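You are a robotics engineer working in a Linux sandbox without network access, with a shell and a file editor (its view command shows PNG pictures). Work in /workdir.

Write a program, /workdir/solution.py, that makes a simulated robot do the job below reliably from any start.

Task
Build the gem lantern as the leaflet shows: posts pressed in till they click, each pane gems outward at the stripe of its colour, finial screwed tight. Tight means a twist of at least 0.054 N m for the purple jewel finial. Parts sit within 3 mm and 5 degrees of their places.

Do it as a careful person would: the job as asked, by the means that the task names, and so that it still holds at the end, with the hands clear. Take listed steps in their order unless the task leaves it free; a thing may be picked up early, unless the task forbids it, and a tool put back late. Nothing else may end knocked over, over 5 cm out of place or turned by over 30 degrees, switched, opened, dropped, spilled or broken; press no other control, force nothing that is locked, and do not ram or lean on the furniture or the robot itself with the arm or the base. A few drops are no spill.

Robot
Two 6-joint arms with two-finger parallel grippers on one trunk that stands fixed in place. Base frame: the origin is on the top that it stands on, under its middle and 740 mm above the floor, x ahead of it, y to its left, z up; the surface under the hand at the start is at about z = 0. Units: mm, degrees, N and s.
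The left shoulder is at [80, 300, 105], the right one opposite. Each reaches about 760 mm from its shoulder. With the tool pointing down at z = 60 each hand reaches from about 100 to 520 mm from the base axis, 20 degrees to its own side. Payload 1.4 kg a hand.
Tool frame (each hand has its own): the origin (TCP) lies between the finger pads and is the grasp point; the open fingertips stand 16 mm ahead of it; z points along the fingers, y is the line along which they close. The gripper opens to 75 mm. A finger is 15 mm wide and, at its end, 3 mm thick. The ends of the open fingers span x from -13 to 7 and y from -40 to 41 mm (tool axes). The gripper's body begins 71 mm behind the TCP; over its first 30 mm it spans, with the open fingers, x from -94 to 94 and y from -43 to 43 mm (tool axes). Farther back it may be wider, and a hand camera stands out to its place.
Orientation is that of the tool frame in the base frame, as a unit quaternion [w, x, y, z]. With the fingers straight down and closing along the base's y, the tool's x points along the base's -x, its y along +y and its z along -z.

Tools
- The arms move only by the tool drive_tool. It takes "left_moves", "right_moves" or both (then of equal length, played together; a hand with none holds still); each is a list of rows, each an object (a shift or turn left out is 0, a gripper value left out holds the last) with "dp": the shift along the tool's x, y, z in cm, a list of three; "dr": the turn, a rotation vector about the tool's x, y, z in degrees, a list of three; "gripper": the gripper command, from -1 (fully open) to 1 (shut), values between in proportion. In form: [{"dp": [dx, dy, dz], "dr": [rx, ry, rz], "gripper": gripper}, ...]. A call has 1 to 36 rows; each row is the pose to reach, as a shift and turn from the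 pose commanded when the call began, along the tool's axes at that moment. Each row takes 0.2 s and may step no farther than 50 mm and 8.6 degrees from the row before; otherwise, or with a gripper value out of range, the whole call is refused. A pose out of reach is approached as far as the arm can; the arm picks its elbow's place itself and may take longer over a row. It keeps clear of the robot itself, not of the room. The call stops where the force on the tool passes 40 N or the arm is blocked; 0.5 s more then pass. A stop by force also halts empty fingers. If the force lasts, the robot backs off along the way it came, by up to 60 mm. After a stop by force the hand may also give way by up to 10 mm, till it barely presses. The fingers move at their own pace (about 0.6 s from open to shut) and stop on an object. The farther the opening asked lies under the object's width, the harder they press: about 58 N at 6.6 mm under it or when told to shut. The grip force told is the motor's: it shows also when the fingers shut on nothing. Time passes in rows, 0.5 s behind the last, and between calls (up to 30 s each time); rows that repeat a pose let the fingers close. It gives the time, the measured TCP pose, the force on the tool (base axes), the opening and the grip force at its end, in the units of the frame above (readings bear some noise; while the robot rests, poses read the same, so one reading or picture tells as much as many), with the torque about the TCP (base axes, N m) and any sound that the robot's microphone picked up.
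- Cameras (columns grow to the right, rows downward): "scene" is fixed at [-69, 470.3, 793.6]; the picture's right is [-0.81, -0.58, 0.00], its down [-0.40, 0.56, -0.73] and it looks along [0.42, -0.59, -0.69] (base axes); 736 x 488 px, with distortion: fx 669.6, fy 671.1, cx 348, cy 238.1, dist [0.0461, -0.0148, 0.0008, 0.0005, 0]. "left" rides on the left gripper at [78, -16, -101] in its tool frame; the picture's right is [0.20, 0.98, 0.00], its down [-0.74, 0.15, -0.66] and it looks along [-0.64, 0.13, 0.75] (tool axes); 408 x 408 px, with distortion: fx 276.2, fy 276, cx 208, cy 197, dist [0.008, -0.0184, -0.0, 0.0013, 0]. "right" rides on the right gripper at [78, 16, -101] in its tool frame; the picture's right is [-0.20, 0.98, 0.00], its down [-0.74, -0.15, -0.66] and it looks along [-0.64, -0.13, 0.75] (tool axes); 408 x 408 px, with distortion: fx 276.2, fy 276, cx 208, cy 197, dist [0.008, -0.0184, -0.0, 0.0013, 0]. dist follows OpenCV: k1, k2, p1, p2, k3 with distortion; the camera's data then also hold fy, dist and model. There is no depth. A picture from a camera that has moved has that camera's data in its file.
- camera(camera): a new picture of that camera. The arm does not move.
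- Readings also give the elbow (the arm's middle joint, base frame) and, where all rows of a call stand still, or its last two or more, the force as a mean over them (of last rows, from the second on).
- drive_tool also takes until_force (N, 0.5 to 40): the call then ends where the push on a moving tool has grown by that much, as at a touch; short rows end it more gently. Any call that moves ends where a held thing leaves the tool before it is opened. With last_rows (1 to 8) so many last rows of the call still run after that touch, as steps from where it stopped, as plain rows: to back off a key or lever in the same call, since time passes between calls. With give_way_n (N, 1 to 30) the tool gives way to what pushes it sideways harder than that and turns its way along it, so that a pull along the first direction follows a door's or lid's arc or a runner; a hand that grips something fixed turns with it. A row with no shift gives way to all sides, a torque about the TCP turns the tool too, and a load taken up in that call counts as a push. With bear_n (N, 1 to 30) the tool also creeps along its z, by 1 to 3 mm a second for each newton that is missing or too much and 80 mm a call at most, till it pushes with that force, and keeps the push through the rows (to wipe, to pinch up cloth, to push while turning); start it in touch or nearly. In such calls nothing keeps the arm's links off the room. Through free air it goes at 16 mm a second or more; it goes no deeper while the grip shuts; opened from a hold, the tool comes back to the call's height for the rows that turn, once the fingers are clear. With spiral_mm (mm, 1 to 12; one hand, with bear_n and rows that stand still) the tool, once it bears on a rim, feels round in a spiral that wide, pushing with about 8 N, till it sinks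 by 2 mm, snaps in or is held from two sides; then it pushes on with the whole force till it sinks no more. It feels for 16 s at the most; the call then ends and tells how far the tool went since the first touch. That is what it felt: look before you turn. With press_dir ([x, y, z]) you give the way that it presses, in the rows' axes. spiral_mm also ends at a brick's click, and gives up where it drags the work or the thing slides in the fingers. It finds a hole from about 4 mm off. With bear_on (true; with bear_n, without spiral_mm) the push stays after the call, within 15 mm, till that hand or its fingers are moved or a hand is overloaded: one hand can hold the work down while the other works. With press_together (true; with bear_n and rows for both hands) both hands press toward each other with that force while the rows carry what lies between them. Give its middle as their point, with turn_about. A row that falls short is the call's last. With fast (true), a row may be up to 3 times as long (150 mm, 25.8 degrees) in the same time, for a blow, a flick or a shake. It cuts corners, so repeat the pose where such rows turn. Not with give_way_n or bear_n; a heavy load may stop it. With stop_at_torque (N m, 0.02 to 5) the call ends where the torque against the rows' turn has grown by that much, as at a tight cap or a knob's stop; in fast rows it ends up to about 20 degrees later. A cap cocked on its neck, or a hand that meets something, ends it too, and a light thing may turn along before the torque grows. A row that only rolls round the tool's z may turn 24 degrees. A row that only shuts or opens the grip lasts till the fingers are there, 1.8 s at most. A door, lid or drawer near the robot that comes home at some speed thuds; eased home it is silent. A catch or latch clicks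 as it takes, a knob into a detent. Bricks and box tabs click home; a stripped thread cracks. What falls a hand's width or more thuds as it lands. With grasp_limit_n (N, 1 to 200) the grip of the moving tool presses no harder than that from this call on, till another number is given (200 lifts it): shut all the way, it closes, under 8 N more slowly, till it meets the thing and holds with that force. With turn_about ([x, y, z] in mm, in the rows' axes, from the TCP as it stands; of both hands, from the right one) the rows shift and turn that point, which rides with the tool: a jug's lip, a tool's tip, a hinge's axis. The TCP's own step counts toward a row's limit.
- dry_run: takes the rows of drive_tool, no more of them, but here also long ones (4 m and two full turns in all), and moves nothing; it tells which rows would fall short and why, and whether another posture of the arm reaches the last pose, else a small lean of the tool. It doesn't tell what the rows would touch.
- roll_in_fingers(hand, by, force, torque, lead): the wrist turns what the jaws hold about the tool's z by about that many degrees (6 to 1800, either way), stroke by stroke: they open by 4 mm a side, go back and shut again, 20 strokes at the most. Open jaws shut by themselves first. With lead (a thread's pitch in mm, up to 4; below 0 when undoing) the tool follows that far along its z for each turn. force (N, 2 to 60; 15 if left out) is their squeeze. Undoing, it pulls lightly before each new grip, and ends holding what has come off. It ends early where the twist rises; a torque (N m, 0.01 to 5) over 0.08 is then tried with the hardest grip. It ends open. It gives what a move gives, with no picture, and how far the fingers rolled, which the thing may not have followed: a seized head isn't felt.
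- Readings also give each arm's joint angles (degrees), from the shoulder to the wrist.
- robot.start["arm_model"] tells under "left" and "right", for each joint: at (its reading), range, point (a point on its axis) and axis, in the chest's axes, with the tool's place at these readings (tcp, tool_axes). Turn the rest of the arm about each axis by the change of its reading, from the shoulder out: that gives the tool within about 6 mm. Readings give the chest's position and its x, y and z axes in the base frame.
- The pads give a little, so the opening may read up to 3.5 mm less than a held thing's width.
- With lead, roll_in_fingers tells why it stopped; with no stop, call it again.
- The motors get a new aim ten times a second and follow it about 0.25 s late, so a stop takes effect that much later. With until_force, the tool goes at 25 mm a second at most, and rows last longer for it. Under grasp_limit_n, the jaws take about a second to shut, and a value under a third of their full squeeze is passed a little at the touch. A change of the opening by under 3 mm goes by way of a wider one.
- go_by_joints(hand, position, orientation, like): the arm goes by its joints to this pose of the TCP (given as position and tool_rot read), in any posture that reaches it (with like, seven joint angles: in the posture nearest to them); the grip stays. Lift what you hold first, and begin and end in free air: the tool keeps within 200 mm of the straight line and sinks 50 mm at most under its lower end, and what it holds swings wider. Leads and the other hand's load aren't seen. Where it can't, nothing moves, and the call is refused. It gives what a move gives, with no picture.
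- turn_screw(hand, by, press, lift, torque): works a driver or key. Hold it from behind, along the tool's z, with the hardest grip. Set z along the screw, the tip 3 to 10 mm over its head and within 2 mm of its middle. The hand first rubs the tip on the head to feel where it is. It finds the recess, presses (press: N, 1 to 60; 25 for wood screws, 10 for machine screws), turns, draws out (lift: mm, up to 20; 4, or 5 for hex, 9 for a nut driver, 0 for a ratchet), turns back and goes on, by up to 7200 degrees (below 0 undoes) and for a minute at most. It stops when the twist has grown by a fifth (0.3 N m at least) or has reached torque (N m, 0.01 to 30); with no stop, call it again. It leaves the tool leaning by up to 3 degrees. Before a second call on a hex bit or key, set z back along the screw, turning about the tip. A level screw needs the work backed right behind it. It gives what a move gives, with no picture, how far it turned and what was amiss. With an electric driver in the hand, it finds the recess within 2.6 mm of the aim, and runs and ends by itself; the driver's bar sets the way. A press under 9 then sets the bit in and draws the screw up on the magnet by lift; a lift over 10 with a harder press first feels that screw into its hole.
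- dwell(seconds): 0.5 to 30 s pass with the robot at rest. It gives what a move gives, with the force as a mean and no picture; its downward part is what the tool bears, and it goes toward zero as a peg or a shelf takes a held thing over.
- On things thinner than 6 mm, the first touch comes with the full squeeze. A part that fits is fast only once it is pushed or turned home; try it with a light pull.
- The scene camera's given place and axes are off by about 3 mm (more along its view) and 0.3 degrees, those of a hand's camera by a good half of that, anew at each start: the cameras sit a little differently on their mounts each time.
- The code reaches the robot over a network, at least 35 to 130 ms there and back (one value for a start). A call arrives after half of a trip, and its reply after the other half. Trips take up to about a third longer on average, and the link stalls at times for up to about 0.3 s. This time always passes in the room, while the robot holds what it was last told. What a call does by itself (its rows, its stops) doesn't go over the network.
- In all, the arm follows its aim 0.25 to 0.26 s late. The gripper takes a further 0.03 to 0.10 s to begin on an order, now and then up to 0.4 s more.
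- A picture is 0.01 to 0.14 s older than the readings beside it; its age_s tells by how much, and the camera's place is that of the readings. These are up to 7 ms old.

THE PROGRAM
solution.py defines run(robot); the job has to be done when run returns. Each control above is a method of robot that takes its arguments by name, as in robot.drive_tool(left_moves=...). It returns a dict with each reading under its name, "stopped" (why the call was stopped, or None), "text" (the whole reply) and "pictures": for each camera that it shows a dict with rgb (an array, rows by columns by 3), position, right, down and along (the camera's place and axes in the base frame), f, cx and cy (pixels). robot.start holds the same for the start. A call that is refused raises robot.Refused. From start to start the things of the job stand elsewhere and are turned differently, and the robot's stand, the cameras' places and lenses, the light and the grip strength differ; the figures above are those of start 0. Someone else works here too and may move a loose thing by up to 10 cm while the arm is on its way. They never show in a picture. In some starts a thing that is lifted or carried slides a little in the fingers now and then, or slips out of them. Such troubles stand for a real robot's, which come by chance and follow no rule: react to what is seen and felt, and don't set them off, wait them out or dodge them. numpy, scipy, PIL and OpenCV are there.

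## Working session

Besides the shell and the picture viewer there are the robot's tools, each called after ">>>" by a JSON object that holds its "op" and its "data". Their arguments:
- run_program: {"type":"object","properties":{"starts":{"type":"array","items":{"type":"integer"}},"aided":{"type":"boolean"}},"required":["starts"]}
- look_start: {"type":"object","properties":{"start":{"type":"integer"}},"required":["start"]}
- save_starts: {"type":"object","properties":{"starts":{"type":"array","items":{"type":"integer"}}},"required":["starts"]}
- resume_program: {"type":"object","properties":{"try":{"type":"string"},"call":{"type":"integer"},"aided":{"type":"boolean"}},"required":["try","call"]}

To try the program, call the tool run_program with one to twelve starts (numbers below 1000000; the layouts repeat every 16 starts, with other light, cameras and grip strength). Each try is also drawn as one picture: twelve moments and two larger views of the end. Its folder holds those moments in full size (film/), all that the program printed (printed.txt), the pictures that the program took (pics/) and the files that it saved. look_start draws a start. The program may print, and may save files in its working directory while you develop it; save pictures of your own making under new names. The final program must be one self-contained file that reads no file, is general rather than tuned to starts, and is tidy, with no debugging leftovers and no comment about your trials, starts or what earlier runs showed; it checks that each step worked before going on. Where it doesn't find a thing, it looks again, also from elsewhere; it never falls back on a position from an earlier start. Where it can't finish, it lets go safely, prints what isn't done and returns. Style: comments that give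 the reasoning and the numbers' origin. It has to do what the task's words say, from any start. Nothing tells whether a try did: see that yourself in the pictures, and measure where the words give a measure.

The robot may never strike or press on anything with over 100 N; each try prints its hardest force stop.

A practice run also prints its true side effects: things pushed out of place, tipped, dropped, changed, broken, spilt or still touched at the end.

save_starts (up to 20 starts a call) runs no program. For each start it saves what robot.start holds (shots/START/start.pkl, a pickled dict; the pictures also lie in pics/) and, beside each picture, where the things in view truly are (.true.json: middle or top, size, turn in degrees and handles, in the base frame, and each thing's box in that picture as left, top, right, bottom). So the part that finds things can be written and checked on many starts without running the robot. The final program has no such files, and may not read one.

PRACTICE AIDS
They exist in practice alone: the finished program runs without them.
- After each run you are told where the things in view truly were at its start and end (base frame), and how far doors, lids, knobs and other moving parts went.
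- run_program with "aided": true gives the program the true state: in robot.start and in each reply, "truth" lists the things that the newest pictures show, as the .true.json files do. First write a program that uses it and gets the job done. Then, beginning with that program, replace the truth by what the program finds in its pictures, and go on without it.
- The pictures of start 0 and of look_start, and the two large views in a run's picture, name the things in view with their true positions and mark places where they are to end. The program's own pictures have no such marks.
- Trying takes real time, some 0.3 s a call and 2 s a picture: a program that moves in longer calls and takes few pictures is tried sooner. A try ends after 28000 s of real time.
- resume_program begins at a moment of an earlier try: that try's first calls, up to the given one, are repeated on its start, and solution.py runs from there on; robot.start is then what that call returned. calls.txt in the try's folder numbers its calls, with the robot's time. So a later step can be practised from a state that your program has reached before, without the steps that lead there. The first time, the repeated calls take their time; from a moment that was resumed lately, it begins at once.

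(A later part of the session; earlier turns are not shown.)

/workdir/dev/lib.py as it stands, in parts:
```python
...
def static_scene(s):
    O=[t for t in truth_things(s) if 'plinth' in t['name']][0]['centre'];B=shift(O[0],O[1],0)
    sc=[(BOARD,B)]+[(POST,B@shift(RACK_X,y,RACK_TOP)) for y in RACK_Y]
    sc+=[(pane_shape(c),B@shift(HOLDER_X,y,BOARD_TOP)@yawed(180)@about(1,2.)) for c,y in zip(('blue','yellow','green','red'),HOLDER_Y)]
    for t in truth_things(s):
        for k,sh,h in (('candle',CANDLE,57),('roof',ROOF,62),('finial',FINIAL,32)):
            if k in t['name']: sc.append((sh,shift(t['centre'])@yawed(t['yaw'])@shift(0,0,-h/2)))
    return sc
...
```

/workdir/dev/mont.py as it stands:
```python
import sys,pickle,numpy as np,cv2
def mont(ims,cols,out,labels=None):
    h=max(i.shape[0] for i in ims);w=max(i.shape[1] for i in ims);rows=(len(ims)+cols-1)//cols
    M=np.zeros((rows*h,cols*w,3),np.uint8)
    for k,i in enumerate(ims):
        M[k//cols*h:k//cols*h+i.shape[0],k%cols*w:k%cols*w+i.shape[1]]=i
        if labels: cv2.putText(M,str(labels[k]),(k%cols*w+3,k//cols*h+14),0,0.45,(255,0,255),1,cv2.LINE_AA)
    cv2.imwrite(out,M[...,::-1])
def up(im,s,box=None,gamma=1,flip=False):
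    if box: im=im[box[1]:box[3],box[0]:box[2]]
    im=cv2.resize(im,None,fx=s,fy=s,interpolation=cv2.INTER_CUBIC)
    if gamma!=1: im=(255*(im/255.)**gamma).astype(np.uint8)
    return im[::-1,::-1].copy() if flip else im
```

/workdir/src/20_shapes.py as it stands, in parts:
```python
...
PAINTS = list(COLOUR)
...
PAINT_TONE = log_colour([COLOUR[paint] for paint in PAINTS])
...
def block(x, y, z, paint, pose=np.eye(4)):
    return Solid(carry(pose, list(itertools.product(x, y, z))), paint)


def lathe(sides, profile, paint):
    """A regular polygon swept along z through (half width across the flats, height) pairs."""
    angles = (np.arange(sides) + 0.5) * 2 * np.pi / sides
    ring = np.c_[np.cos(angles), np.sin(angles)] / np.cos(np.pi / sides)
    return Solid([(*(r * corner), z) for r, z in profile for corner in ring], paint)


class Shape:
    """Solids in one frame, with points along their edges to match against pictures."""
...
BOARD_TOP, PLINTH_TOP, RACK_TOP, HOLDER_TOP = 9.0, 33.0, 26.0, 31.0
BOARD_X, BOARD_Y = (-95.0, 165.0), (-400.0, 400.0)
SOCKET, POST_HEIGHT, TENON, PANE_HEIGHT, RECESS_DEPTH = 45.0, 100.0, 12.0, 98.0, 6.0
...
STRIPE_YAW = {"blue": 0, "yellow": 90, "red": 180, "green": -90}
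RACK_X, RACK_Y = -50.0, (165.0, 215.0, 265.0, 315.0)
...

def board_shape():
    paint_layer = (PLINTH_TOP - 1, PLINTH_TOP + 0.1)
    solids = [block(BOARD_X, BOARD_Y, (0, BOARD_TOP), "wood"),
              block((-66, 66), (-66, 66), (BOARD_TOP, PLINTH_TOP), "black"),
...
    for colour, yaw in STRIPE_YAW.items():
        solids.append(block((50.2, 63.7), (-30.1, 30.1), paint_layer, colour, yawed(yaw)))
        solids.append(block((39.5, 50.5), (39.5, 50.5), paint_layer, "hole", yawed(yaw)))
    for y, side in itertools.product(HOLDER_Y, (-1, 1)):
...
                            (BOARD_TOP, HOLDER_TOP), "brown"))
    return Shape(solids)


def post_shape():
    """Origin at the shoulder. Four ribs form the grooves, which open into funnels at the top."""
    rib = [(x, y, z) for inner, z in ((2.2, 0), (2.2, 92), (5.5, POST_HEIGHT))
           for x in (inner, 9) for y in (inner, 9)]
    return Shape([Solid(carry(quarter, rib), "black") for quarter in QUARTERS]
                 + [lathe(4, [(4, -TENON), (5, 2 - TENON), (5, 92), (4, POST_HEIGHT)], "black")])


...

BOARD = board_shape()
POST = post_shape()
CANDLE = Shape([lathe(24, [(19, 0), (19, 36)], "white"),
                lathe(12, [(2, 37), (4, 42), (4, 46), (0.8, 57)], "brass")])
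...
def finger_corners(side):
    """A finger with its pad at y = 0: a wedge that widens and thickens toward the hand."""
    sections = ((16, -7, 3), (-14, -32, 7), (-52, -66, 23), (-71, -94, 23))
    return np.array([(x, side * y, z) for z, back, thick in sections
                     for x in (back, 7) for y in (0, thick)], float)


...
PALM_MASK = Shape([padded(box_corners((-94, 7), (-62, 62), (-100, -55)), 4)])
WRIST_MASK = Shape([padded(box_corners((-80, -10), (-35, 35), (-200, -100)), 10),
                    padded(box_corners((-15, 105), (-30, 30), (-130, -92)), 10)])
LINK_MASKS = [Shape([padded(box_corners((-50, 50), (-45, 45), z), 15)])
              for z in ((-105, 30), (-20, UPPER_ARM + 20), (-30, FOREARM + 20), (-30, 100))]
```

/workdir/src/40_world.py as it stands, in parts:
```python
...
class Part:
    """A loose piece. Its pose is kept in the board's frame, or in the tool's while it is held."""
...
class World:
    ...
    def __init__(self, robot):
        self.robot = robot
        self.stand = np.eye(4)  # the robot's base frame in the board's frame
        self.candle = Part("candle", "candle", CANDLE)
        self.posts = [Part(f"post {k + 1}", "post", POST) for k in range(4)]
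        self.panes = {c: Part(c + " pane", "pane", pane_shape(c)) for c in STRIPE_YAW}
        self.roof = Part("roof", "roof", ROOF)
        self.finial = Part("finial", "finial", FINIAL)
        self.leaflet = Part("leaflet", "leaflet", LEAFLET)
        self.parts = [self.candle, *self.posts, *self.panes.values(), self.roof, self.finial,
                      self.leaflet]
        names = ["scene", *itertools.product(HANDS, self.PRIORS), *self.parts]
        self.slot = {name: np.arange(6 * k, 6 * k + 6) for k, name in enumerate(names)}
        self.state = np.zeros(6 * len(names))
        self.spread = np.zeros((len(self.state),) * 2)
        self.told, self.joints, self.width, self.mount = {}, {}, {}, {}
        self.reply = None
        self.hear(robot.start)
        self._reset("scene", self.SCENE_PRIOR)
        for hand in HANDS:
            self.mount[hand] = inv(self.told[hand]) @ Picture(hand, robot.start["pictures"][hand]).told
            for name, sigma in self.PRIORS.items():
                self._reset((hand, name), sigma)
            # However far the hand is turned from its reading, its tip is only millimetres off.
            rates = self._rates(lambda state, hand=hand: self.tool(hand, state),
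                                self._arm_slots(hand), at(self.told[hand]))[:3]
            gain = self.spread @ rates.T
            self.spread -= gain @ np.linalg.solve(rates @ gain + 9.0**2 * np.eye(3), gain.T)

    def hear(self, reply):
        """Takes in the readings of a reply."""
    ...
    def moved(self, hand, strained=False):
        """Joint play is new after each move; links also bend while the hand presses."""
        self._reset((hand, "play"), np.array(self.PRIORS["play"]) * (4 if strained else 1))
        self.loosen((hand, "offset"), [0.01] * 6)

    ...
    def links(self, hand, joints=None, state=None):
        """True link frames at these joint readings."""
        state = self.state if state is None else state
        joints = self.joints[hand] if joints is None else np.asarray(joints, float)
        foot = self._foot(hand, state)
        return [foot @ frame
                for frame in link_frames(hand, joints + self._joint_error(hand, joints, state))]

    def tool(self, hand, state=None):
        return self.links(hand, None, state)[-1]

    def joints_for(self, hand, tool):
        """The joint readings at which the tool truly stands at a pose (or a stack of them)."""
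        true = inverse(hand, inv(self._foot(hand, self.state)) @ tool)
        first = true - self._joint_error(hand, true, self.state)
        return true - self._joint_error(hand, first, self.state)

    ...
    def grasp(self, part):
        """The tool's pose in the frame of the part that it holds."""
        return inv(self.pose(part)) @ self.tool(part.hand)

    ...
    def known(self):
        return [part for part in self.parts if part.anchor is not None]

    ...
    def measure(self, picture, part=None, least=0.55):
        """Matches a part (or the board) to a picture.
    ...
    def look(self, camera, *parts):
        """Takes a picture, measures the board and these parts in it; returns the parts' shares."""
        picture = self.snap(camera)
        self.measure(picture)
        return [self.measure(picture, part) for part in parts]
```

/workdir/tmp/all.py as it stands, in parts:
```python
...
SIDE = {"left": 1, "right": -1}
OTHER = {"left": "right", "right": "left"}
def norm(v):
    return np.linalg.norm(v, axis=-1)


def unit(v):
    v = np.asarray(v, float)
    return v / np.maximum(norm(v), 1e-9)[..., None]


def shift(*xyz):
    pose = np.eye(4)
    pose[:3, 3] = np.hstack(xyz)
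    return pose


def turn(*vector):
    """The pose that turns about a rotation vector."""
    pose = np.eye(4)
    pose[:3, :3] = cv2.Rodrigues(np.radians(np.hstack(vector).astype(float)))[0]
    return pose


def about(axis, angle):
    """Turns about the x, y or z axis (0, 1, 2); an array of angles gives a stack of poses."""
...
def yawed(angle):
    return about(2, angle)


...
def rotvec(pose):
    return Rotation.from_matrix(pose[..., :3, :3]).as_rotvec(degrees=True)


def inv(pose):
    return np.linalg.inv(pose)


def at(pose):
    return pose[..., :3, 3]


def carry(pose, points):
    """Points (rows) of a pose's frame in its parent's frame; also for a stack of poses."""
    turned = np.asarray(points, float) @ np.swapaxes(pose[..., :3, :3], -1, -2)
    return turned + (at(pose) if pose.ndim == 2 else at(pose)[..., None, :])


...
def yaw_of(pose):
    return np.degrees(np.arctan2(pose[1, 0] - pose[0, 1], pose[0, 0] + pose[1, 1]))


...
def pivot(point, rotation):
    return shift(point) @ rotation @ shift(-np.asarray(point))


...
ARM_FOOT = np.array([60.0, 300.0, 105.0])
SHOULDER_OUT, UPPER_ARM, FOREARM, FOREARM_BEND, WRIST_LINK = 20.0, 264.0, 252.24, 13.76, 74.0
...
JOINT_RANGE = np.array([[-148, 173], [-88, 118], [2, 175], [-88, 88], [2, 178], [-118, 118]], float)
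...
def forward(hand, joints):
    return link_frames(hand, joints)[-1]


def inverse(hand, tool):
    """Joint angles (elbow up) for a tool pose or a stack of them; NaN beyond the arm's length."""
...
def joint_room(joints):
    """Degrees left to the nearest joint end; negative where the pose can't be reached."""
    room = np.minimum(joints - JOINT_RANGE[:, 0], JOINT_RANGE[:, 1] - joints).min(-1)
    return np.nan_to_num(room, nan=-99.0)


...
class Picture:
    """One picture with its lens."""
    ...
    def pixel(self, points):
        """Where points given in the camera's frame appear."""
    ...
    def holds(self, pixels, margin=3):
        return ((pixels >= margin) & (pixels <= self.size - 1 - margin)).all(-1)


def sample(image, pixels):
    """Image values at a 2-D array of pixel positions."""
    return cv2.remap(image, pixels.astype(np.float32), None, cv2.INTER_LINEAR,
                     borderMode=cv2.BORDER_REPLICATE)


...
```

```bash
cd /workdir/src; python3 - <<'E'
s=open('20_shapes.py').read()
a=s.index("def board_shape");b=s.index("def post_shape")
s=s[:a]+'''def board_shape():
    """The board with the posts' rack and the two slotted blocks of each pane's holder."""
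    solids = [block(BOARD_X, BOARD_Y, (0, BOARD_TOP), "wood"),
              block((RACK_X - 16, RACK_X + 16), (145.5, 334.5), (BOARD_TOP, RACK_TOP), "brown")]
    for y, side in itertools.product(HOLDER_Y, (-1, 1)):
        solids.append(block((HOLDER_X - 11.7, HOLDER_X + 11.7), (y + 30.5 * side, y + 44.5 * side),
                            (BOARD_TOP, HOLDER_TOP), "brown"))
    return Shape(solids)


def plinth_shape():
    """Origin at the middle of the top. Stripes and sockets are drawn as thin layers."""
    solids = [block((-66, 66), (-66, 66), (BOARD_TOP - PLINTH_TOP, 0), "black")]
    for colour, yaw in STRIPE_YAW.items():
        solids.append(block((50.2, 63.7), (-30.1, 30.1), (-1, 0.1), colour, yawed(yaw)))
        solids.append(block((39.5, 50.5), (39.5, 50.5), (-1, 0.1), "hole", yawed(yaw)))
    return Shape(solids)


'''+s[b:]
s=s.replace("BOARD = board_shape()\n","BOARD = board_shape()\nPLINTH = plinth_shape()\n")
open('20_shapes.py','w').write(s)
s=open('40_world.py').read()
s=s.replace('''        self.candle = Part(''','''        self.plinth = Part("plinth", "plinth", PLINTH)
        self.candle = Part(''').replace('''[self.candle, *self.posts, *self.panes.values(), self.roof, self.finial,
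                      self.leaflet]''','''[self.plinth, self.candle, *self.posts, *self.panes.values(), self.roof,
                      self.finial, self.leaflet]''')
s=s.replace('''        self.measure(picture)
        return''','''        self.measure(picture, self.plinth)
        self.measure(picture)
        return''')
open('40_world.py','w').write(s)
E
cat > 50_room.py <<'E'
# ---------------------------------------------------------------- keeping clear

FULL_OPEN = 75.0
PAD = 8.0  # the pads bear this far ahead of the TCP, halfway to the fingertips


def hold(point, yaw, pitch):
    """Tool poses with the pads at a point: yawed, and leaning forward from straight down."""
    return shift(point) @ yawed(yaw) @ about(1, 180.0 - np.asarray(pitch)) @ shift(0, 0, -PAD)


def hand_balls(hand, width):
    """The gripper, wrist and camera as rows of x, y, z and radius in the tool's frame."""
    corners = finger_corners(1)[1::4]
    balls = []
    for z in (16, 10, 3, -5, -14, -23, -32, -42, -52, -62, -71):
        back, thick = (np.interp(-z, -corners[:, 2], corners[:, k]) for k in (0, 1))
        xs = np.linspace(back, 7, int((7 - back) / 9) + 2)
        outline = [(x, thick) for x in xs] + [(x, y) for x in (back, 7) for y in (0, thick / 2)]
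        balls += [(x, side * (width / 2 + y), z, 0) for x, y in outline for side in (-1, 1)]
    balls += [(x, y, -80, 14) for x in np.linspace(-84, -3, 5) for y in (-32, -11, 11, 32)]
    balls += [(-44, 0, z, r) for z, r in ((-110, 40), (-140, 34), (-170, 40))]
    balls += [(x, -SIDE[hand] * (x + 44) / 8, -112, 8) for x in range(-10, 75, 12)]
    balls += [(86, -SIDE[hand] * 18, -111, 21)]
    return np.array(balls, float)


def outline_balls(shape):
    """A held part as points along its edges."""
    points = np.vstack([shape.corners, shape.point[shape.rank % 4 == 3]])
    points = np.unique(points.round(), axis=0)
    points = points[np.unique((points / 5).round(), axis=0, return_index=True)[1]]
    return np.c_[points, np.zeros(len(points))]


POST_BOX = block((-9, 9), (-9, 9), (0, POST_HEIGHT), "black")
ARM_BASE = lathe(8, [(48, 0), (48, 145)], "robot")
HEAD_POLE = [lathe(8, [(60, 0), (60, 75)], "robot"), block((-90, 25), (-25, 25), (0, 600), "robot")]
# Household things stand beyond the board's left end; the arms stay above them.
CLUTTER = block((-170, 380), (430, 680), (0, 110), "room")


class Obstacles:
    """What one hand must not touch, as the world is believed to be now."""

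    def __init__(self, world, hand, ignore=()):
        self.world, self.hand = world, hand
        solids = [(solid, np.eye(4)) for solid in [*BOARD.solids, CLUTTER]]
        solids += [(solid, world.stand) for solid in HEAD_POLE]
        solids += [(ARM_BASE, world.stand @ shift(ARM_FOOT * [1, side, 0])) for side in (-1, 1)]
        for part in world.known():
            if part not in ignore and part.hand != hand:
                own = {"post": [POST_BOX], "plinth": PLINTH.solids[:1]}.get(part.kind, part.shape.solids)
                solids += [(solid, world.pose(part)) for solid in own]
        frames = world.links(OTHER[hand])
        for shape, pose in [*zip(LINK_MASKS[1:], frames[1:]), (WRIST_MASK, frames[-1]),
                            (PALM_MASK, frames[-1]), (PALM_MASK, frames[-1] @ shift(0, 0, 65))]:
            solids += [(solid, pose) for solid in shape.solids]
        self.solids = []
        for solid, pose in solids:
            corners = carry(pose, solid.corners)
            self.solids.append((solid.planes @ inv(pose), corners.min(0), corners.max(0)))

    def gap(self, poses, balls, enough=40.0):
        """For each pose, the least distance from these balls to anything (up to `enough`)."""
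        points, radii = carry(poses, balls[:, :3]), balls[:, 3]
        gaps = np.minimum((points[..., 2] - radii).min(1), enough)
        low, high = (points - radii[:, None]).min(1), (points + radii[:, None]).max(1)
        for planes, box_low, box_high in self.solids:
            near = np.maximum(box_low - high, low - box_high).max(1) < gaps
            if near.any():
                distance = (points[near] @ planes[:, :3].T + planes[:, 3]).max(2) - radii
                gaps[near] = np.minimum(gaps[near], distance.min(1))
        return gaps

    def hand_gap(self, joints, width):
        """For each row of joint angles, the hand's least distance to things and to its own arm."""
        frames = self.world.links(self.hand, joints)
        balls = hand_balls(self.hand, width)
        wrist_motor = np.array([[-42, 0, WRIST_LINK, 42.0], [0, 0, 0, 45]])
        gaps = np.minimum(self.gap(frames[-1], balls), self.gap(frames[3], wrist_motor))
        for frame, length, girth in ((frames[1], UPPER_ARM, 38), (frames[2], FOREARM - 60, 40)):
            local = carry(inv(frame) @ frames[-1], balls[:, :3])
            local[..., 2] -= np.clip(local[..., 2], 0, length)
            gaps = np.minimum(gaps, (norm(local) - balls[:, 3]).min(1) - girth)
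        return gaps


E
cat > 60_arm.py <<'E'
# ---------------------------------------------------------------- moving an arm

class Stuck(Exception):
    """A step could not be done."""


# N m per degree, from pressing a fingertip on the plinth: a stiff shoulder and a soft wrist.
JOINT_STIFFNESS = np.radians([400, 400, 400, 10, 10, 10])
PARKED = np.array([-15.0, -40, 95, 70, 90, 0])  # hand high and drawn back, out of the cameras' way


def eased(count):
    """Fractions of the way for `count` rows that start and end slowly."""
    return (1 - np.cos(np.linspace(0, np.pi, count + 1)[1:])) / 2


class Arm:
    """Moves one hand to true poses, by way of the errors that the world has learned."""

    def __init__(self, world, hand):
        self.world, self.hand = world, hand
        self.aim = world.told[hand]  # the commanded pose, from which rows count
        self.heard = ""

    def pose(self):
        return self.world.tool(self.hand)

    def width(self):
        return self.world.width[self.hand]

    def load(self):
        return next((part for part in self.world.parts if part.hand == self.hand), None)

    def force(self):
        reply = self.world.reply
        force = reply.get(self.hand + "_mean force", reply[self.hand + "_contact_force"])
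        return self.world.stand[:3, :3] @ force

    def drive(self, aims, width=None, touching=False, **options):
        """Sends commanded poses as rows; returns why it was stopped, if it was.

        In free air the command is taken to be where the hand came to rest, so that the next move
        also makes up for what friction held back. While touching, the two differ on purpose.
        """
        self.heard = ""
        stopped = None
        for first in range(0, len(aims), 36):
            steps = inv(self.aim) @ np.array(aims[first:first + 36])
            rows = [{"dp": (at(step) / 10).tolist(), "dr": rotvec(step).tolist()} for step in steps]
            if width is not None:
                rows[0]["gripper"] = float(np.clip(1 - 2 * width / FULL_OPEN, -1, 1))
            reply = self.world.hear(self.world.robot.drive_tool(**{self.hand + "_moves": rows}, **options))
            self.heard += reply["text"].lower()
            stopped = reply["stopped"]
            self.aim = self.aim @ steps[-1]
            if stopped:
                break
        self.world.moved(self.hand, touching)
        if stopped or not touching:
            self.aim = self.world.told[self.hand]
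        return stopped

    def grip(self, width, squeeze=None, touching=False, rows=3):
        options = {} if squeeze is None else {"grasp_limit_n": squeeze}
        self.drive([self.aim] * rows, width, touching, **options)

    def aim_for(self, pose, force=(0, 0, 0), point=None, torque=(0, 0, 0)):
        """The command that puts the tool at a true pose while it exerts a force at a point."""
        joints = self.world.joints_for(self.hand, pose)
        if joint_room(joints) < -1:
            raise Stuck(f"the {self.hand} hand can't reach {at(pose).round()}")
        frames = self.world.links(self.hand, joints)
        point = at(pose) if point is None else point
        mirror = -SIDE[self.hand]
        axes = ((2, mirror), (1, 1), (1, 1), (1, 1), (0, mirror), (2, mirror))
        effort = [sign * frame[:3, axis] @ (np.cross(point - at(frame), force) / 1000 + torque)
                  for frame, (axis, sign) in zip(frames, axes)]
        return forward(self.hand, joints + effort / JOINT_STIFFNESS)

    def rows_to(self, goal, step, start=None):
        """Commands along a straight line, about `step` mm a row at the most."""
        start = self.aim if start is None else start
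        way, spin = at(goal) - at(start), rotvec(goal @ inv(start))
        count = int(max(norm(way) / step, norm(spin) / 7.5) * np.pi / 2) + 1
        return [shift(way * t) @ pivot(at(start), turn(spin * t)) @ start for t in eased(count)]

    def line(self, pose, step=18.0, width=None, touching=False, **options):
        """Moves straight to a pose and rests there for two rows, for a steady picture and force."""
        rows = self.rows_to(self.aim_for(pose), step)
        return self.drive(rows + rows[-1:] * 2, width, touching, **options)

    def settle(self, pose, point=(0, 0, 0), within=0.35):
        """Repeats a move in free air until friction leaves a point of the tool close enough."""
        for _ in range(4):
            self.line(pose)
            if norm(carry(self.pose(), point) - carry(pose, point)) < within:
                break

    def route(self, goal, width):
        """The first of some ever higher ways through joint space that keeps clear."""
        start = self.world.joints[self.hand]
        obstacles = Obstacles(self.world, self.hand)
        part = self.load()

        def gaps(path):
            gap = obstacles.hand_gap(path, width)
            if part:
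                poses = self.world.links(self.hand, path)[-1] @ inv(self.world.grasp(part))
                gap = np.minimum(gap, obstacles.gap(poses, outline_balls(part.shape)))
            return gap

        def raised(joints, by):
            return np.clip(joints - by * np.array([0, 0.8, 0.1, 0.6, 0, 0]), *(JOINT_RANGE + [3, -3]).T)

        ends = gaps(np.array([start, goal]))
        options = [[]]
        for by in (5, 10, 16, 24, 34):
            options += [[raised((start + goal) / 2, by)], [raised(start, by), raised(goal, by)]]
        options += [[raised(start, by), np.r_[start[0], PARKED[1:]], np.r_[goal[0], PARKED[1:]],
                     raised(goal, by)] for by in (0, 12)]
        best = None
        for vias in options:
            corners = np.array([start, *vias, goal])
            run = np.r_[0, np.cumsum(norm(np.diff(corners, axis=0) * [7, 7, 6, 4, 3, 2.5]) + 1e-6)]
            along = np.linspace(0, run[-1], int(run[-1] / 9) + 3)
            path = np.stack([np.interp(along, run, column) for column in corners.T], 1)
            # 20 mm all along, except that the way has to begin and end as near to things as it does.
            wanted = np.minimum(20, np.minimum(ends[0] - 2 + along / 12,
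                                               ends[1] - 2 + along[::-1] / 12))
            gap = gaps(path)
            spare = (gap - wanted).min()
            if best is None or spare > best[0]:
                best = spare, path, gap.min()
            if spare >= 0:
                break
        if best[2] < min(3, ends.min() - 2):
            raise Stuck(f"the {self.hand} hand finds no clear way")
        return best[1]

    def travel(self, goal, width=None):
        """Goes through free air to a true pose or to joint angles."""
        if np.ndim(goal) == 2:
            goal = inverse(self.hand, self.aim_for(goal))
        path = self.route(goal, max(self.width(), width or 0))
        poses = forward(self.hand, path)
        steps = inv(poses[:-1]) @ poses[1:]
        rows = np.r_[0, np.cumsum(np.max([norm(at(steps)) / 32, norm(rotvec(steps)) / 7,
                                          np.abs(np.diff(path, axis=0)).max(1) / 10], 0) + 1e-6)]
        speeds = np.r_[0.3, 0.65, np.ones(max(int(rows[-1]) - 1, 0)), 0.7, 0.4, 0.15]
        marks = np.cumsum(speeds) / speeds.sum() * rows[-1]
        aims = list(forward(self.hand, np.stack([np.interp(marks, rows, c) for c in path.T], 1)))
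        return self.drive(aims + aims[-1:] * 2, width)

    def park(self):
        if np.abs(self.world.joints[self.hand] - PARKED).max() > 3:
            self.travel(PARKED)


E
cat > 70_find.py <<'E'
# ---------------------------------------------------------------- finding things

def top_view(picture, camera, xs, ys, height):
    """The picture's log colours on a level plane, and where the picture covers that plane."""
    points = np.stack(np.broadcast_arrays(xs[:, None], ys[None, :], float(height)), -1)
    local = carry(inv(camera), points)
    pixels = picture.pixel(local)
    return sample(picture.tone, pixels), picture.holds(pixels) & (local[..., 2] > 30), points


def plinth_in(picture, camera):
    """The plinth's pose in the camera's parent frame, from the pattern of its four stripes."""
    cell = 3.0
    xs, ys = np.arange(-300, 700, cell), np.arange(-700, 700, cell)
    tone, covered, _ = top_view(picture, camera, xs, ys, PLINTH_TOP)
    hue = tone[..., 1:] - cv2.blur(tone[..., 1:], (61, 61)) / 2
    maps = {}
    for colour in STRIPE_YAW:
        own = PAINT_TONE[PAINTS.index(colour), 1:] - [0.04, 0.1]
        likeness = np.clip(hue @ own / (own @ own) * 2 - 0.5, 0, 1) * (unit(hue) @ unit(own) > 0.85)
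        maps[colour] = (likeness * covered).astype(np.float32)
    grid = np.stack(np.meshgrid(*[np.arange(-30, 31) * cell] * 2, indexing="ij"), -1)
    best = (0.0, None)
    for yaw in range(0, 360, 6):
        total = 0
        for colour, side in STRIPE_YAW.items():
            u, v = np.moveaxis(np.abs(grid @ yawed(yaw + side)[:2, :2] - [57, 0]), -1, 0)
            stripe, around = (u < 7) & (v < 30), (u < 16) & (v < 42)
            kernel = stripe / stripe.sum() - (around & ~stripe) / (around & ~stripe).sum()
            total = total + np.maximum(cv2.filter2D(maps[colour], -1, kernel), 0)
        i, j = np.unravel_index(total.argmax(), total.shape)
        if total[i, j] > best[0]:
            best = total[i, j], shift(xs[i], ys[j], PLINTH_TOP) @ yawed(yaw)
    return best[1] if best[0] > 1.3 else None


E
cd ../dev; cat > t7.py <<'E'
from lib import *
import time
for st in range(16):
    d=pickle.load(open(f'../shots/{st}/start.pkl','rb'));p=Picture('scene',d['pictures']['scene']);t=time.time();T=plinth_in(p,p.told)
    print(st,None if T is None else (at(T)-at(static_scene(st)[0][1]),yaw_of(T)),round(time.time()-t,1))
print(forward('right',PARKED))
E
python3 t7.py
```

```text
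0 (array([-1., -9., 33.]), np.float64(0.0)) 1.8
1 (array([ 2.,  0., 33.]), np.float64(0.0)) 1.8
2 (array([ 2.,  3., 33.]), np.float64(0.0)) 1.8
3 (array([ 5.,  8., 33.]), np.float64(0.0)) 1.8
4 None 1.8
5 (array([-1.,  2., 33.]), np.float64(0.0)) 1.9
6 (array([-5., -2., 33.]), np.float64(0.0)) 1.9
7 (array([ 2., -3., 33.]), np.float64(0.0)) 1.8
8 (array([-1.,  3., 33.]), np.float64(0.0)) 1.8
9 (array([ 2.,  0., 33.]), np.float64(0.0)) 1.9
10 (array([ 5.,  0., 33.]), np.float64(0.0)) 1.9
11 None 1.8
12 (array([ 2.,  2., 33.]), np.float64(0.0)) 1.8
13 (array([-1.,  6., 33.]), np.float64(0.0)) 2.0
14 (array([ 8., -1., 33.]), np.float64(0.0)) 1.8
15 (array([ 2.,  0., 33.]), np.float64(0.0)) 1.7
[[  -0.55    0.26    0.79  241.94]
 [   0.15    0.97   -0.21 -348.75]
 [  -0.82    0.     -0.57  322.92]
 [   0.      0.      0.      1.  ]]
```

```bash
cd /workdir; ls; ls src dev runs; wc -l src/*; cat src/00_head.py src/10_geom.py src/20_shapes.py
```

```text
dev
pics
runs
shots
solution.py
src
start0
tmp
dev:
__pycache__
ex.py
k.py
lib.py
mont.py
t1.py
t2.py
t3.py
t4.py
t5.py
t6.py
t7.py
v.py

runs:
002_start0
003_start0
004_start13
004_start5
004_start7
005_start1

src:
00_head.py
10_geom.py
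20_shapes.py
30_vision.py
40_world.py
50_room.py
60_arm.py
70_find.py
   10 src/00_head.py
  136 src/10_geom.py
  156 src/20_shapes.py
  181 src/30_vision.py
  232 src/40_world.py
   88 src/50_room.py
  158 src/60_arm.py
   36 src/70_find.py
  997 total
"""Builds the gem lantern."""
import itertools

import cv2
import numpy as np
from scipy import ndimage
from scipy.spatial import ConvexHull
from scipy.spatial.transform import Rotation


# ---------------------------------------------------------------- frames and arm kinematics
# A pose is a 4x4 matrix; lengths are in mm, angles in degrees.

UP = np.array([0.0, 0.0, 1.0])
HANDS = ("right", "left")
SIDE = {"left": 1, "right": -1}
OTHER = {"left": "right", "right": "left"}


def norm(v):
    return np.linalg.norm(v, axis=-1)


def unit(v):
    v = np.asarray(v, float)
    return v / np.maximum(norm(v), 1e-9)[..., None]


def shift(*xyz):
    pose = np.eye(4)
    pose[:3, 3] = np.hstack(xyz)
    return pose


def turn(*vector):
    """The pose that turns about a rotation vector."""
    pose = np.eye(4)
    pose[:3, :3] = cv2.Rodrigues(np.radians(np.hstack(vector).astype(float)))[0]
    return pose


def about(axis, angle):
    """Turns about the x, y or z axis (0, 1, 2); an array of angles gives a stack of poses."""
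    angle = np.radians(angle)
    pose = np.zeros(np.shape(angle) + (4, 4)) + np.eye(4)
    i, j = (axis + 1) % 3, (axis + 2) % 3
    pose[..., i, i] = pose[..., j, j] = np.cos(angle)
    pose[..., j, i] = np.sin(angle)
    pose[..., i, j] = -np.sin(angle)
    return pose


def yawed(angle):
    return about(2, angle)


def nudge(six):
    """A shift and a rotation vector as a pose."""
    return shift(six[:3]) @ turn(six[3:])


def rotvec(pose):
    return Rotation.from_matrix(pose[..., :3, :3]).as_rotvec(degrees=True)


def inv(pose):
    return np.linalg.inv(pose)


def at(pose):
    return pose[..., :3, 3]


def carry(pose, points):
    """Points (rows) of a pose's frame in its parent's frame; also for a stack of poses."""
    turned = np.asarray(points, float) @ np.swapaxes(pose[..., :3, :3], -1, -2)
    return turned + (at(pose) if pose.ndim == 2 else at(pose)[..., None, :])


def tilt_of(pose):
    return np.degrees(np.arccos(np.clip(pose[..., 2, 2], -1, 1)))


def yaw_of(pose):
    return np.degrees(np.arctan2(pose[1, 0] - pose[0, 1], pose[0, 0] + pose[1, 1]))


def wrap(angle, period=360.0):
    return (angle + period / 2) % period - period / 2


def pivot(point, rotation):
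    return shift(point) @ rotation @ shift(-np.asarray(point))


# Link lengths, as they follow from the points and axes in robot.start["arm_model"].
ARM_FOOT = np.array([60.0, 300.0, 105.0])
SHOULDER_OUT, UPPER_ARM, FOREARM, FOREARM_BEND, WRIST_LINK = 20.0, 264.0, 252.24, 13.76, 74.0
WRIST_TO_TCP = np.array([44.0, 0.0, 166.5])
JOINT_RANGE = np.array([[-148, 173], [-88, 118], [2, 175], [-88, 88], [2, 178], [-118, 118]], float)


def link_frames(hand, joints):
    """Frames at the foot, shoulder, elbow, the wrist's three joints and the TCP."""
    q = np.moveaxis(np.asarray(joints, float), -1, 0)
    mirror = -SIDE[hand]
    steps = [shift(ARM_FOOT * [1, SIDE[hand], 1]) @ about(2, mirror * q[0]),
             shift(SHOULDER_OUT, 0, 0) @ about(1, q[1]),
             shift(0, 0, UPPER_ARM) @ about(1, q[2] - FOREARM_BEND),
             shift(0, 0, FOREARM) @ about(1, q[3] + FOREARM_BEND),
             shift(0, 0, WRIST_LINK) @ about(0, mirror * (q[4] - 90)),
             about(2, mirror * q[5]),
             shift(WRIST_TO_TCP)]
    return list(itertools.accumulate(steps, np.matmul))


def forward(hand, joints):
    return link_frames(hand, joints)[-1]


def inverse(hand, tool):
    """Joint angles (elbow up) for a tool pose or a stack of them; NaN beyond the arm's length."""
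    mirror = -SIDE[hand]
    wrist = at(tool) - tool[..., :3, :3] @ WRIST_TO_TCP - ARM_FOOT * [1, SIDE[hand], 1]
    heading = np.degrees(np.arctan2(wrist[..., 1], wrist[..., 0]))
    local = yawed(-heading) @ tool
    swing = np.degrees(np.arcsin(np.clip(-local[..., 1, 2], -1, 1)))
    roll = np.degrees(np.arctan2(local[..., 1, 0], local[..., 1, 1]))
    pitch = np.arctan2(local[..., 0, 2], local[..., 2, 2]) % (2 * np.pi)
    out = norm(wrist[..., :2]) - SHOULDER_OUT - WRIST_LINK * np.sin(pitch)
    rise = wrist[..., 2] - WRIST_LINK * np.cos(pitch)
    with np.errstate(invalid="ignore"):
        bend = np.arccos((out**2 + rise**2 - UPPER_ARM**2 - FOREARM**2) / (2 * UPPER_ARM * FOREARM))
    shoulder = np.degrees(np.arctan2(out, rise)
                          - np.arctan2(FOREARM * np.sin(bend), UPPER_ARM + FOREARM * np.cos(bend)))
    elbow = np.degrees(bend) + FOREARM_BEND
    return np.stack([mirror * heading, shoulder, elbow, np.degrees(pitch) - shoulder - elbow,
                     90 + mirror * swing, mirror * roll], -1)


def joint_room(joints):
    """Degrees left to the nearest joint end; negative where the pose can't be reached."""
    room = np.minimum(joints - JOINT_RANGE[:, 0], JOINT_RANGE[:, 1] - joints).min(-1)
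    return np.nan_to_num(room, nan=-99.0)


# ---------------------------------------------------------------- shapes of the kit and the robot
# Sizes were measured in close pictures, with the plinth's 132 mm top as the ruler.

# Rough colours in full light. Only the direction of a change between two of them is used.
COLOUR = {"black": (52, 50, 48), "hole": (20, 19, 18), "wood": (215, 180, 128),
          "brown": (135, 95, 55), "white": (200, 188, 162), "steel": (120, 116, 106),
          "red": (194, 72, 76), "green": (60, 131, 65), "blue": (50, 82, 160),
          "yellow": (225, 186, 58), "purple": (96, 45, 123), "brass": (140, 98, 42),
          "room": (170, 168, 152), "robot": (40, 40, 40),
          "red gems": (110, 28, 24), "green gems": (50, 88, 36), "blue gems": (48, 60, 105),
          "yellow gems": (140, 104, 22)}
PAINTS = list(COLOUR)


def log_colour(rgb):
    """Log brightness and two log colour ratios: shade changes only the first of them."""
    mix = np.array([[0.33, 0.34, 0.33], [1.0, -1.0, 0.0], [0.5, 0.5, -1.0]], np.float32)
    return np.log(np.asarray(rgb, np.float32) + 14) @ mix.T


PAINT_TONE = log_colour([COLOUR[paint] for paint in PAINTS])


class Solid:
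    """A convex piece of one colour: its face planes and its edges."""

    def __init__(self, corners, paint):
        self.corners = np.asarray(corners, float)
        self.paint = PAINTS.index(paint)
        self.middle = (self.corners.min(0) + self.corners.max(0)) / 2
        self.radius = norm(self.corners - self.middle).max()
        hull = ConvexHull(self.corners)
        self.planes = np.unique(hull.equations.round(5) + 0.0, axis=0)
        self.edges = []
        for face, neighbours in enumerate(hull.neighbors):
            for corner, other in enumerate(neighbours):
                normals = hull.equations[[face, other], :3]
                if face < other and normals[0] @ normals[1] < 0.9999:
                    ends = self.corners[np.delete(hull.simplices[face], corner)]
                    self.edges.append((*ends, *normals))


def block(x, y, z, paint, pose=np.eye(4)):
    return Solid(carry(pose, list(itertools.product(x, y, z))), paint)


def lathe(sides, profile, paint):
    """A regular polygon swept along z through (half width across the flats, height) pairs."""
    angles = (np.arange(sides) + 0.5) * 2 * np.pi / sides
    ring = np.c_[np.cos(angles), np.sin(angles)] / np.cos(np.pi / sides)
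    return Solid([(*(r * corner), z) for r, z in profile for corner in ring], paint)


class Shape:
    """Solids in one frame, with points along their edges to match against pictures."""

    def __init__(self, solids):
        self.solids = solids
        self.corners = np.vstack([solid.corners for solid in solids])
        self.middle = (self.corners.min(0) + self.corners.max(0)) / 2
        rows = []
        for number, solid in enumerate(solids):
            for start, end, first, second in solid.edges:
                length = norm(end - start)
                count = int(np.clip(length / 2.5, 1, 40))
                line = len(rows)
                rows += [(*(start + (end - start) * (i + 0.5) / count), *unit(end - start), *first,
                          *second, length / count, number, line, i) for i in range(count)]
        rows = np.array(rows)
        self.point, self.along, self.first, self.second = np.split(rows[:, :12], 4, axis=1)
        self.spacing = rows[:, 12]
        self.solid, self.line, self.rank = rows[:, 13:].T.astype(int)


QUARTERS = [yawed(90 * k) for k in range(4)]
BOARD_TOP, PLINTH_TOP, RACK_TOP, HOLDER_TOP = 9.0, 33.0, 26.0, 31.0
BOARD_X, BOARD_Y = (-95.0, 165.0), (-400.0, 400.0)
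SOCKET, POST_HEIGHT, TENON, PANE_HEIGHT, RECESS_DEPTH = 45.0, 100.0, 12.0, 98.0, 6.0
# The board's frame has its origin on the table under the plinth's middle; x points to the blue
# stripe and y to the yellow one.
STRIPE_YAW = {"blue": 0, "yellow": 90, "red": 180, "green": -90}
RACK_X, RACK_Y = -50.0, (165.0, 215.0, 265.0, 315.0)
HOLDER_X, HOLDER_Y = 95.3, (310.0, 190.0, -190.0, -310.0)


def board_shape():
    """The board with the posts' rack and the two slotted blocks of each pane's holder."""
    solids = [block(BOARD_X, BOARD_Y, (0, BOARD_TOP), "wood"),
              block((RACK_X - 16, RACK_X + 16), (145.5, 334.5), (BOARD_TOP, RACK_TOP), "brown")]
    for y, side in itertools.product(HOLDER_Y, (-1, 1)):
        solids.append(block((HOLDER_X - 11.7, HOLDER_X + 11.7), (y + 30.5 * side, y + 44.5 * side),
                            (BOARD_TOP, HOLDER_TOP), "brown"))
    return Shape(solids)


def plinth_shape():
    """Origin at the middle of the top. Stripes and sockets are drawn as thin layers."""
    solids = [block((-66, 66), (-66, 66), (BOARD_TOP - PLINTH_TOP, 0), "black")]
    for colour, yaw in STRIPE_YAW.items():
        solids.append(block((50.2, 63.7), (-30.1, 30.1), (-1, 0.1), colour, yawed(yaw)))
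        solids.append(block((39.5, 50.5), (39.5, 50.5), (-1, 0.1), "hole", yawed(yaw)))
    return Shape(solids)


def post_shape():
    """Origin at the shoulder. Four ribs form the grooves, which open into funnels at the top."""
    rib = [(x, y, z) for inner, z in ((2.2, 0), (2.2, 92), (5.5, POST_HEIGHT))
           for x in (inner, 9) for y in (inner, 9)]
    return Shape([Solid(carry(quarter, rib), "black") for quarter in QUARTERS]
                 + [lathe(4, [(4, -TENON), (5, 2 - TENON), (5, 92), (4, POST_HEIGHT)], "black")])


def pane_shape(colour):
    """Origin at the middle of the lower edge; the gems face +x."""
    return Shape([block((-1.2, 1.2), (-39.5, 39.5), (0, PANE_HEIGHT), "white"),
                  block((1.1, 2.0), (-29.2, 29.2), (3, 95), colour + " gems")])


BOARD = board_shape()
PLINTH = plinth_shape()
POST = post_shape()
CANDLE = Shape([lathe(24, [(19, 0), (19, 36)], "white"),
                lathe(12, [(2, 37), (4, 42), (4, 46), (0.8, 57)], "brass")])
ROOF = Shape([lathe(4, [(60, 0), (60, 6), (15, 36)], "black"),
              lathe(4, [(13, 36), (13, 54)], "black"), lathe(12, [(3, 54), (3, 62)], "steel")])
FINIAL = Shape([lathe(8, [(9, 10), (12, 21), (5, 32)], "purple"),
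                lathe(16, [(8.5, 0), (8.5, 10)], "brass")])
# An A3 card that leans back by 27 degrees; origin at the middle of its lower edge.
LEAFLET = Shape([block((0, 3), (-210, 210), (0, 297), "white", about(1, 27.0))])


def finger_corners(side):
    """A finger with its pad at y = 0: a wedge that widens and thickens toward the hand."""
    sections = ((16, -7, 3), (-14, -32, 7), (-52, -66, 23), (-71, -94, 23))
    return np.array([(x, side * y, z) for z, back, thick in sections
                     for x in (back, 7) for y in (0, thick)], float)


def padded(corners, margin):
    return Solid([corner + margin * step for corner in np.asarray(corners, float)
                  for step in np.vstack([np.eye(3), -np.eye(3)])], "robot")


def box_corners(x, y, z):
    return np.array(list(itertools.product(x, y, z)), float)


# What the robot hides in a picture, with a margin for how well its place is known.
FINGER_MASK = {side: Shape([padded(finger_corners(side)[:12], 3)]) for side in (-1, 1)}
PALM_MASK = Shape([padded(box_corners((-94, 7), (-62, 62), (-100, -55)), 4)])
WRIST_MASK = Shape([padded(box_corners((-80, -10), (-35, 35), (-200, -100)), 10),
                    padded(box_corners((-15, 105), (-30, 30), (-130, -92)), 10)])
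LINK_MASKS = [Shape([padded(box_corners((-50, 50), (-45, 45), z), 15)])
              for z in ((-105, 30), (-20, UPPER_ARM + 20), (-30, FOREARM + 20), (-30, 100))]
```

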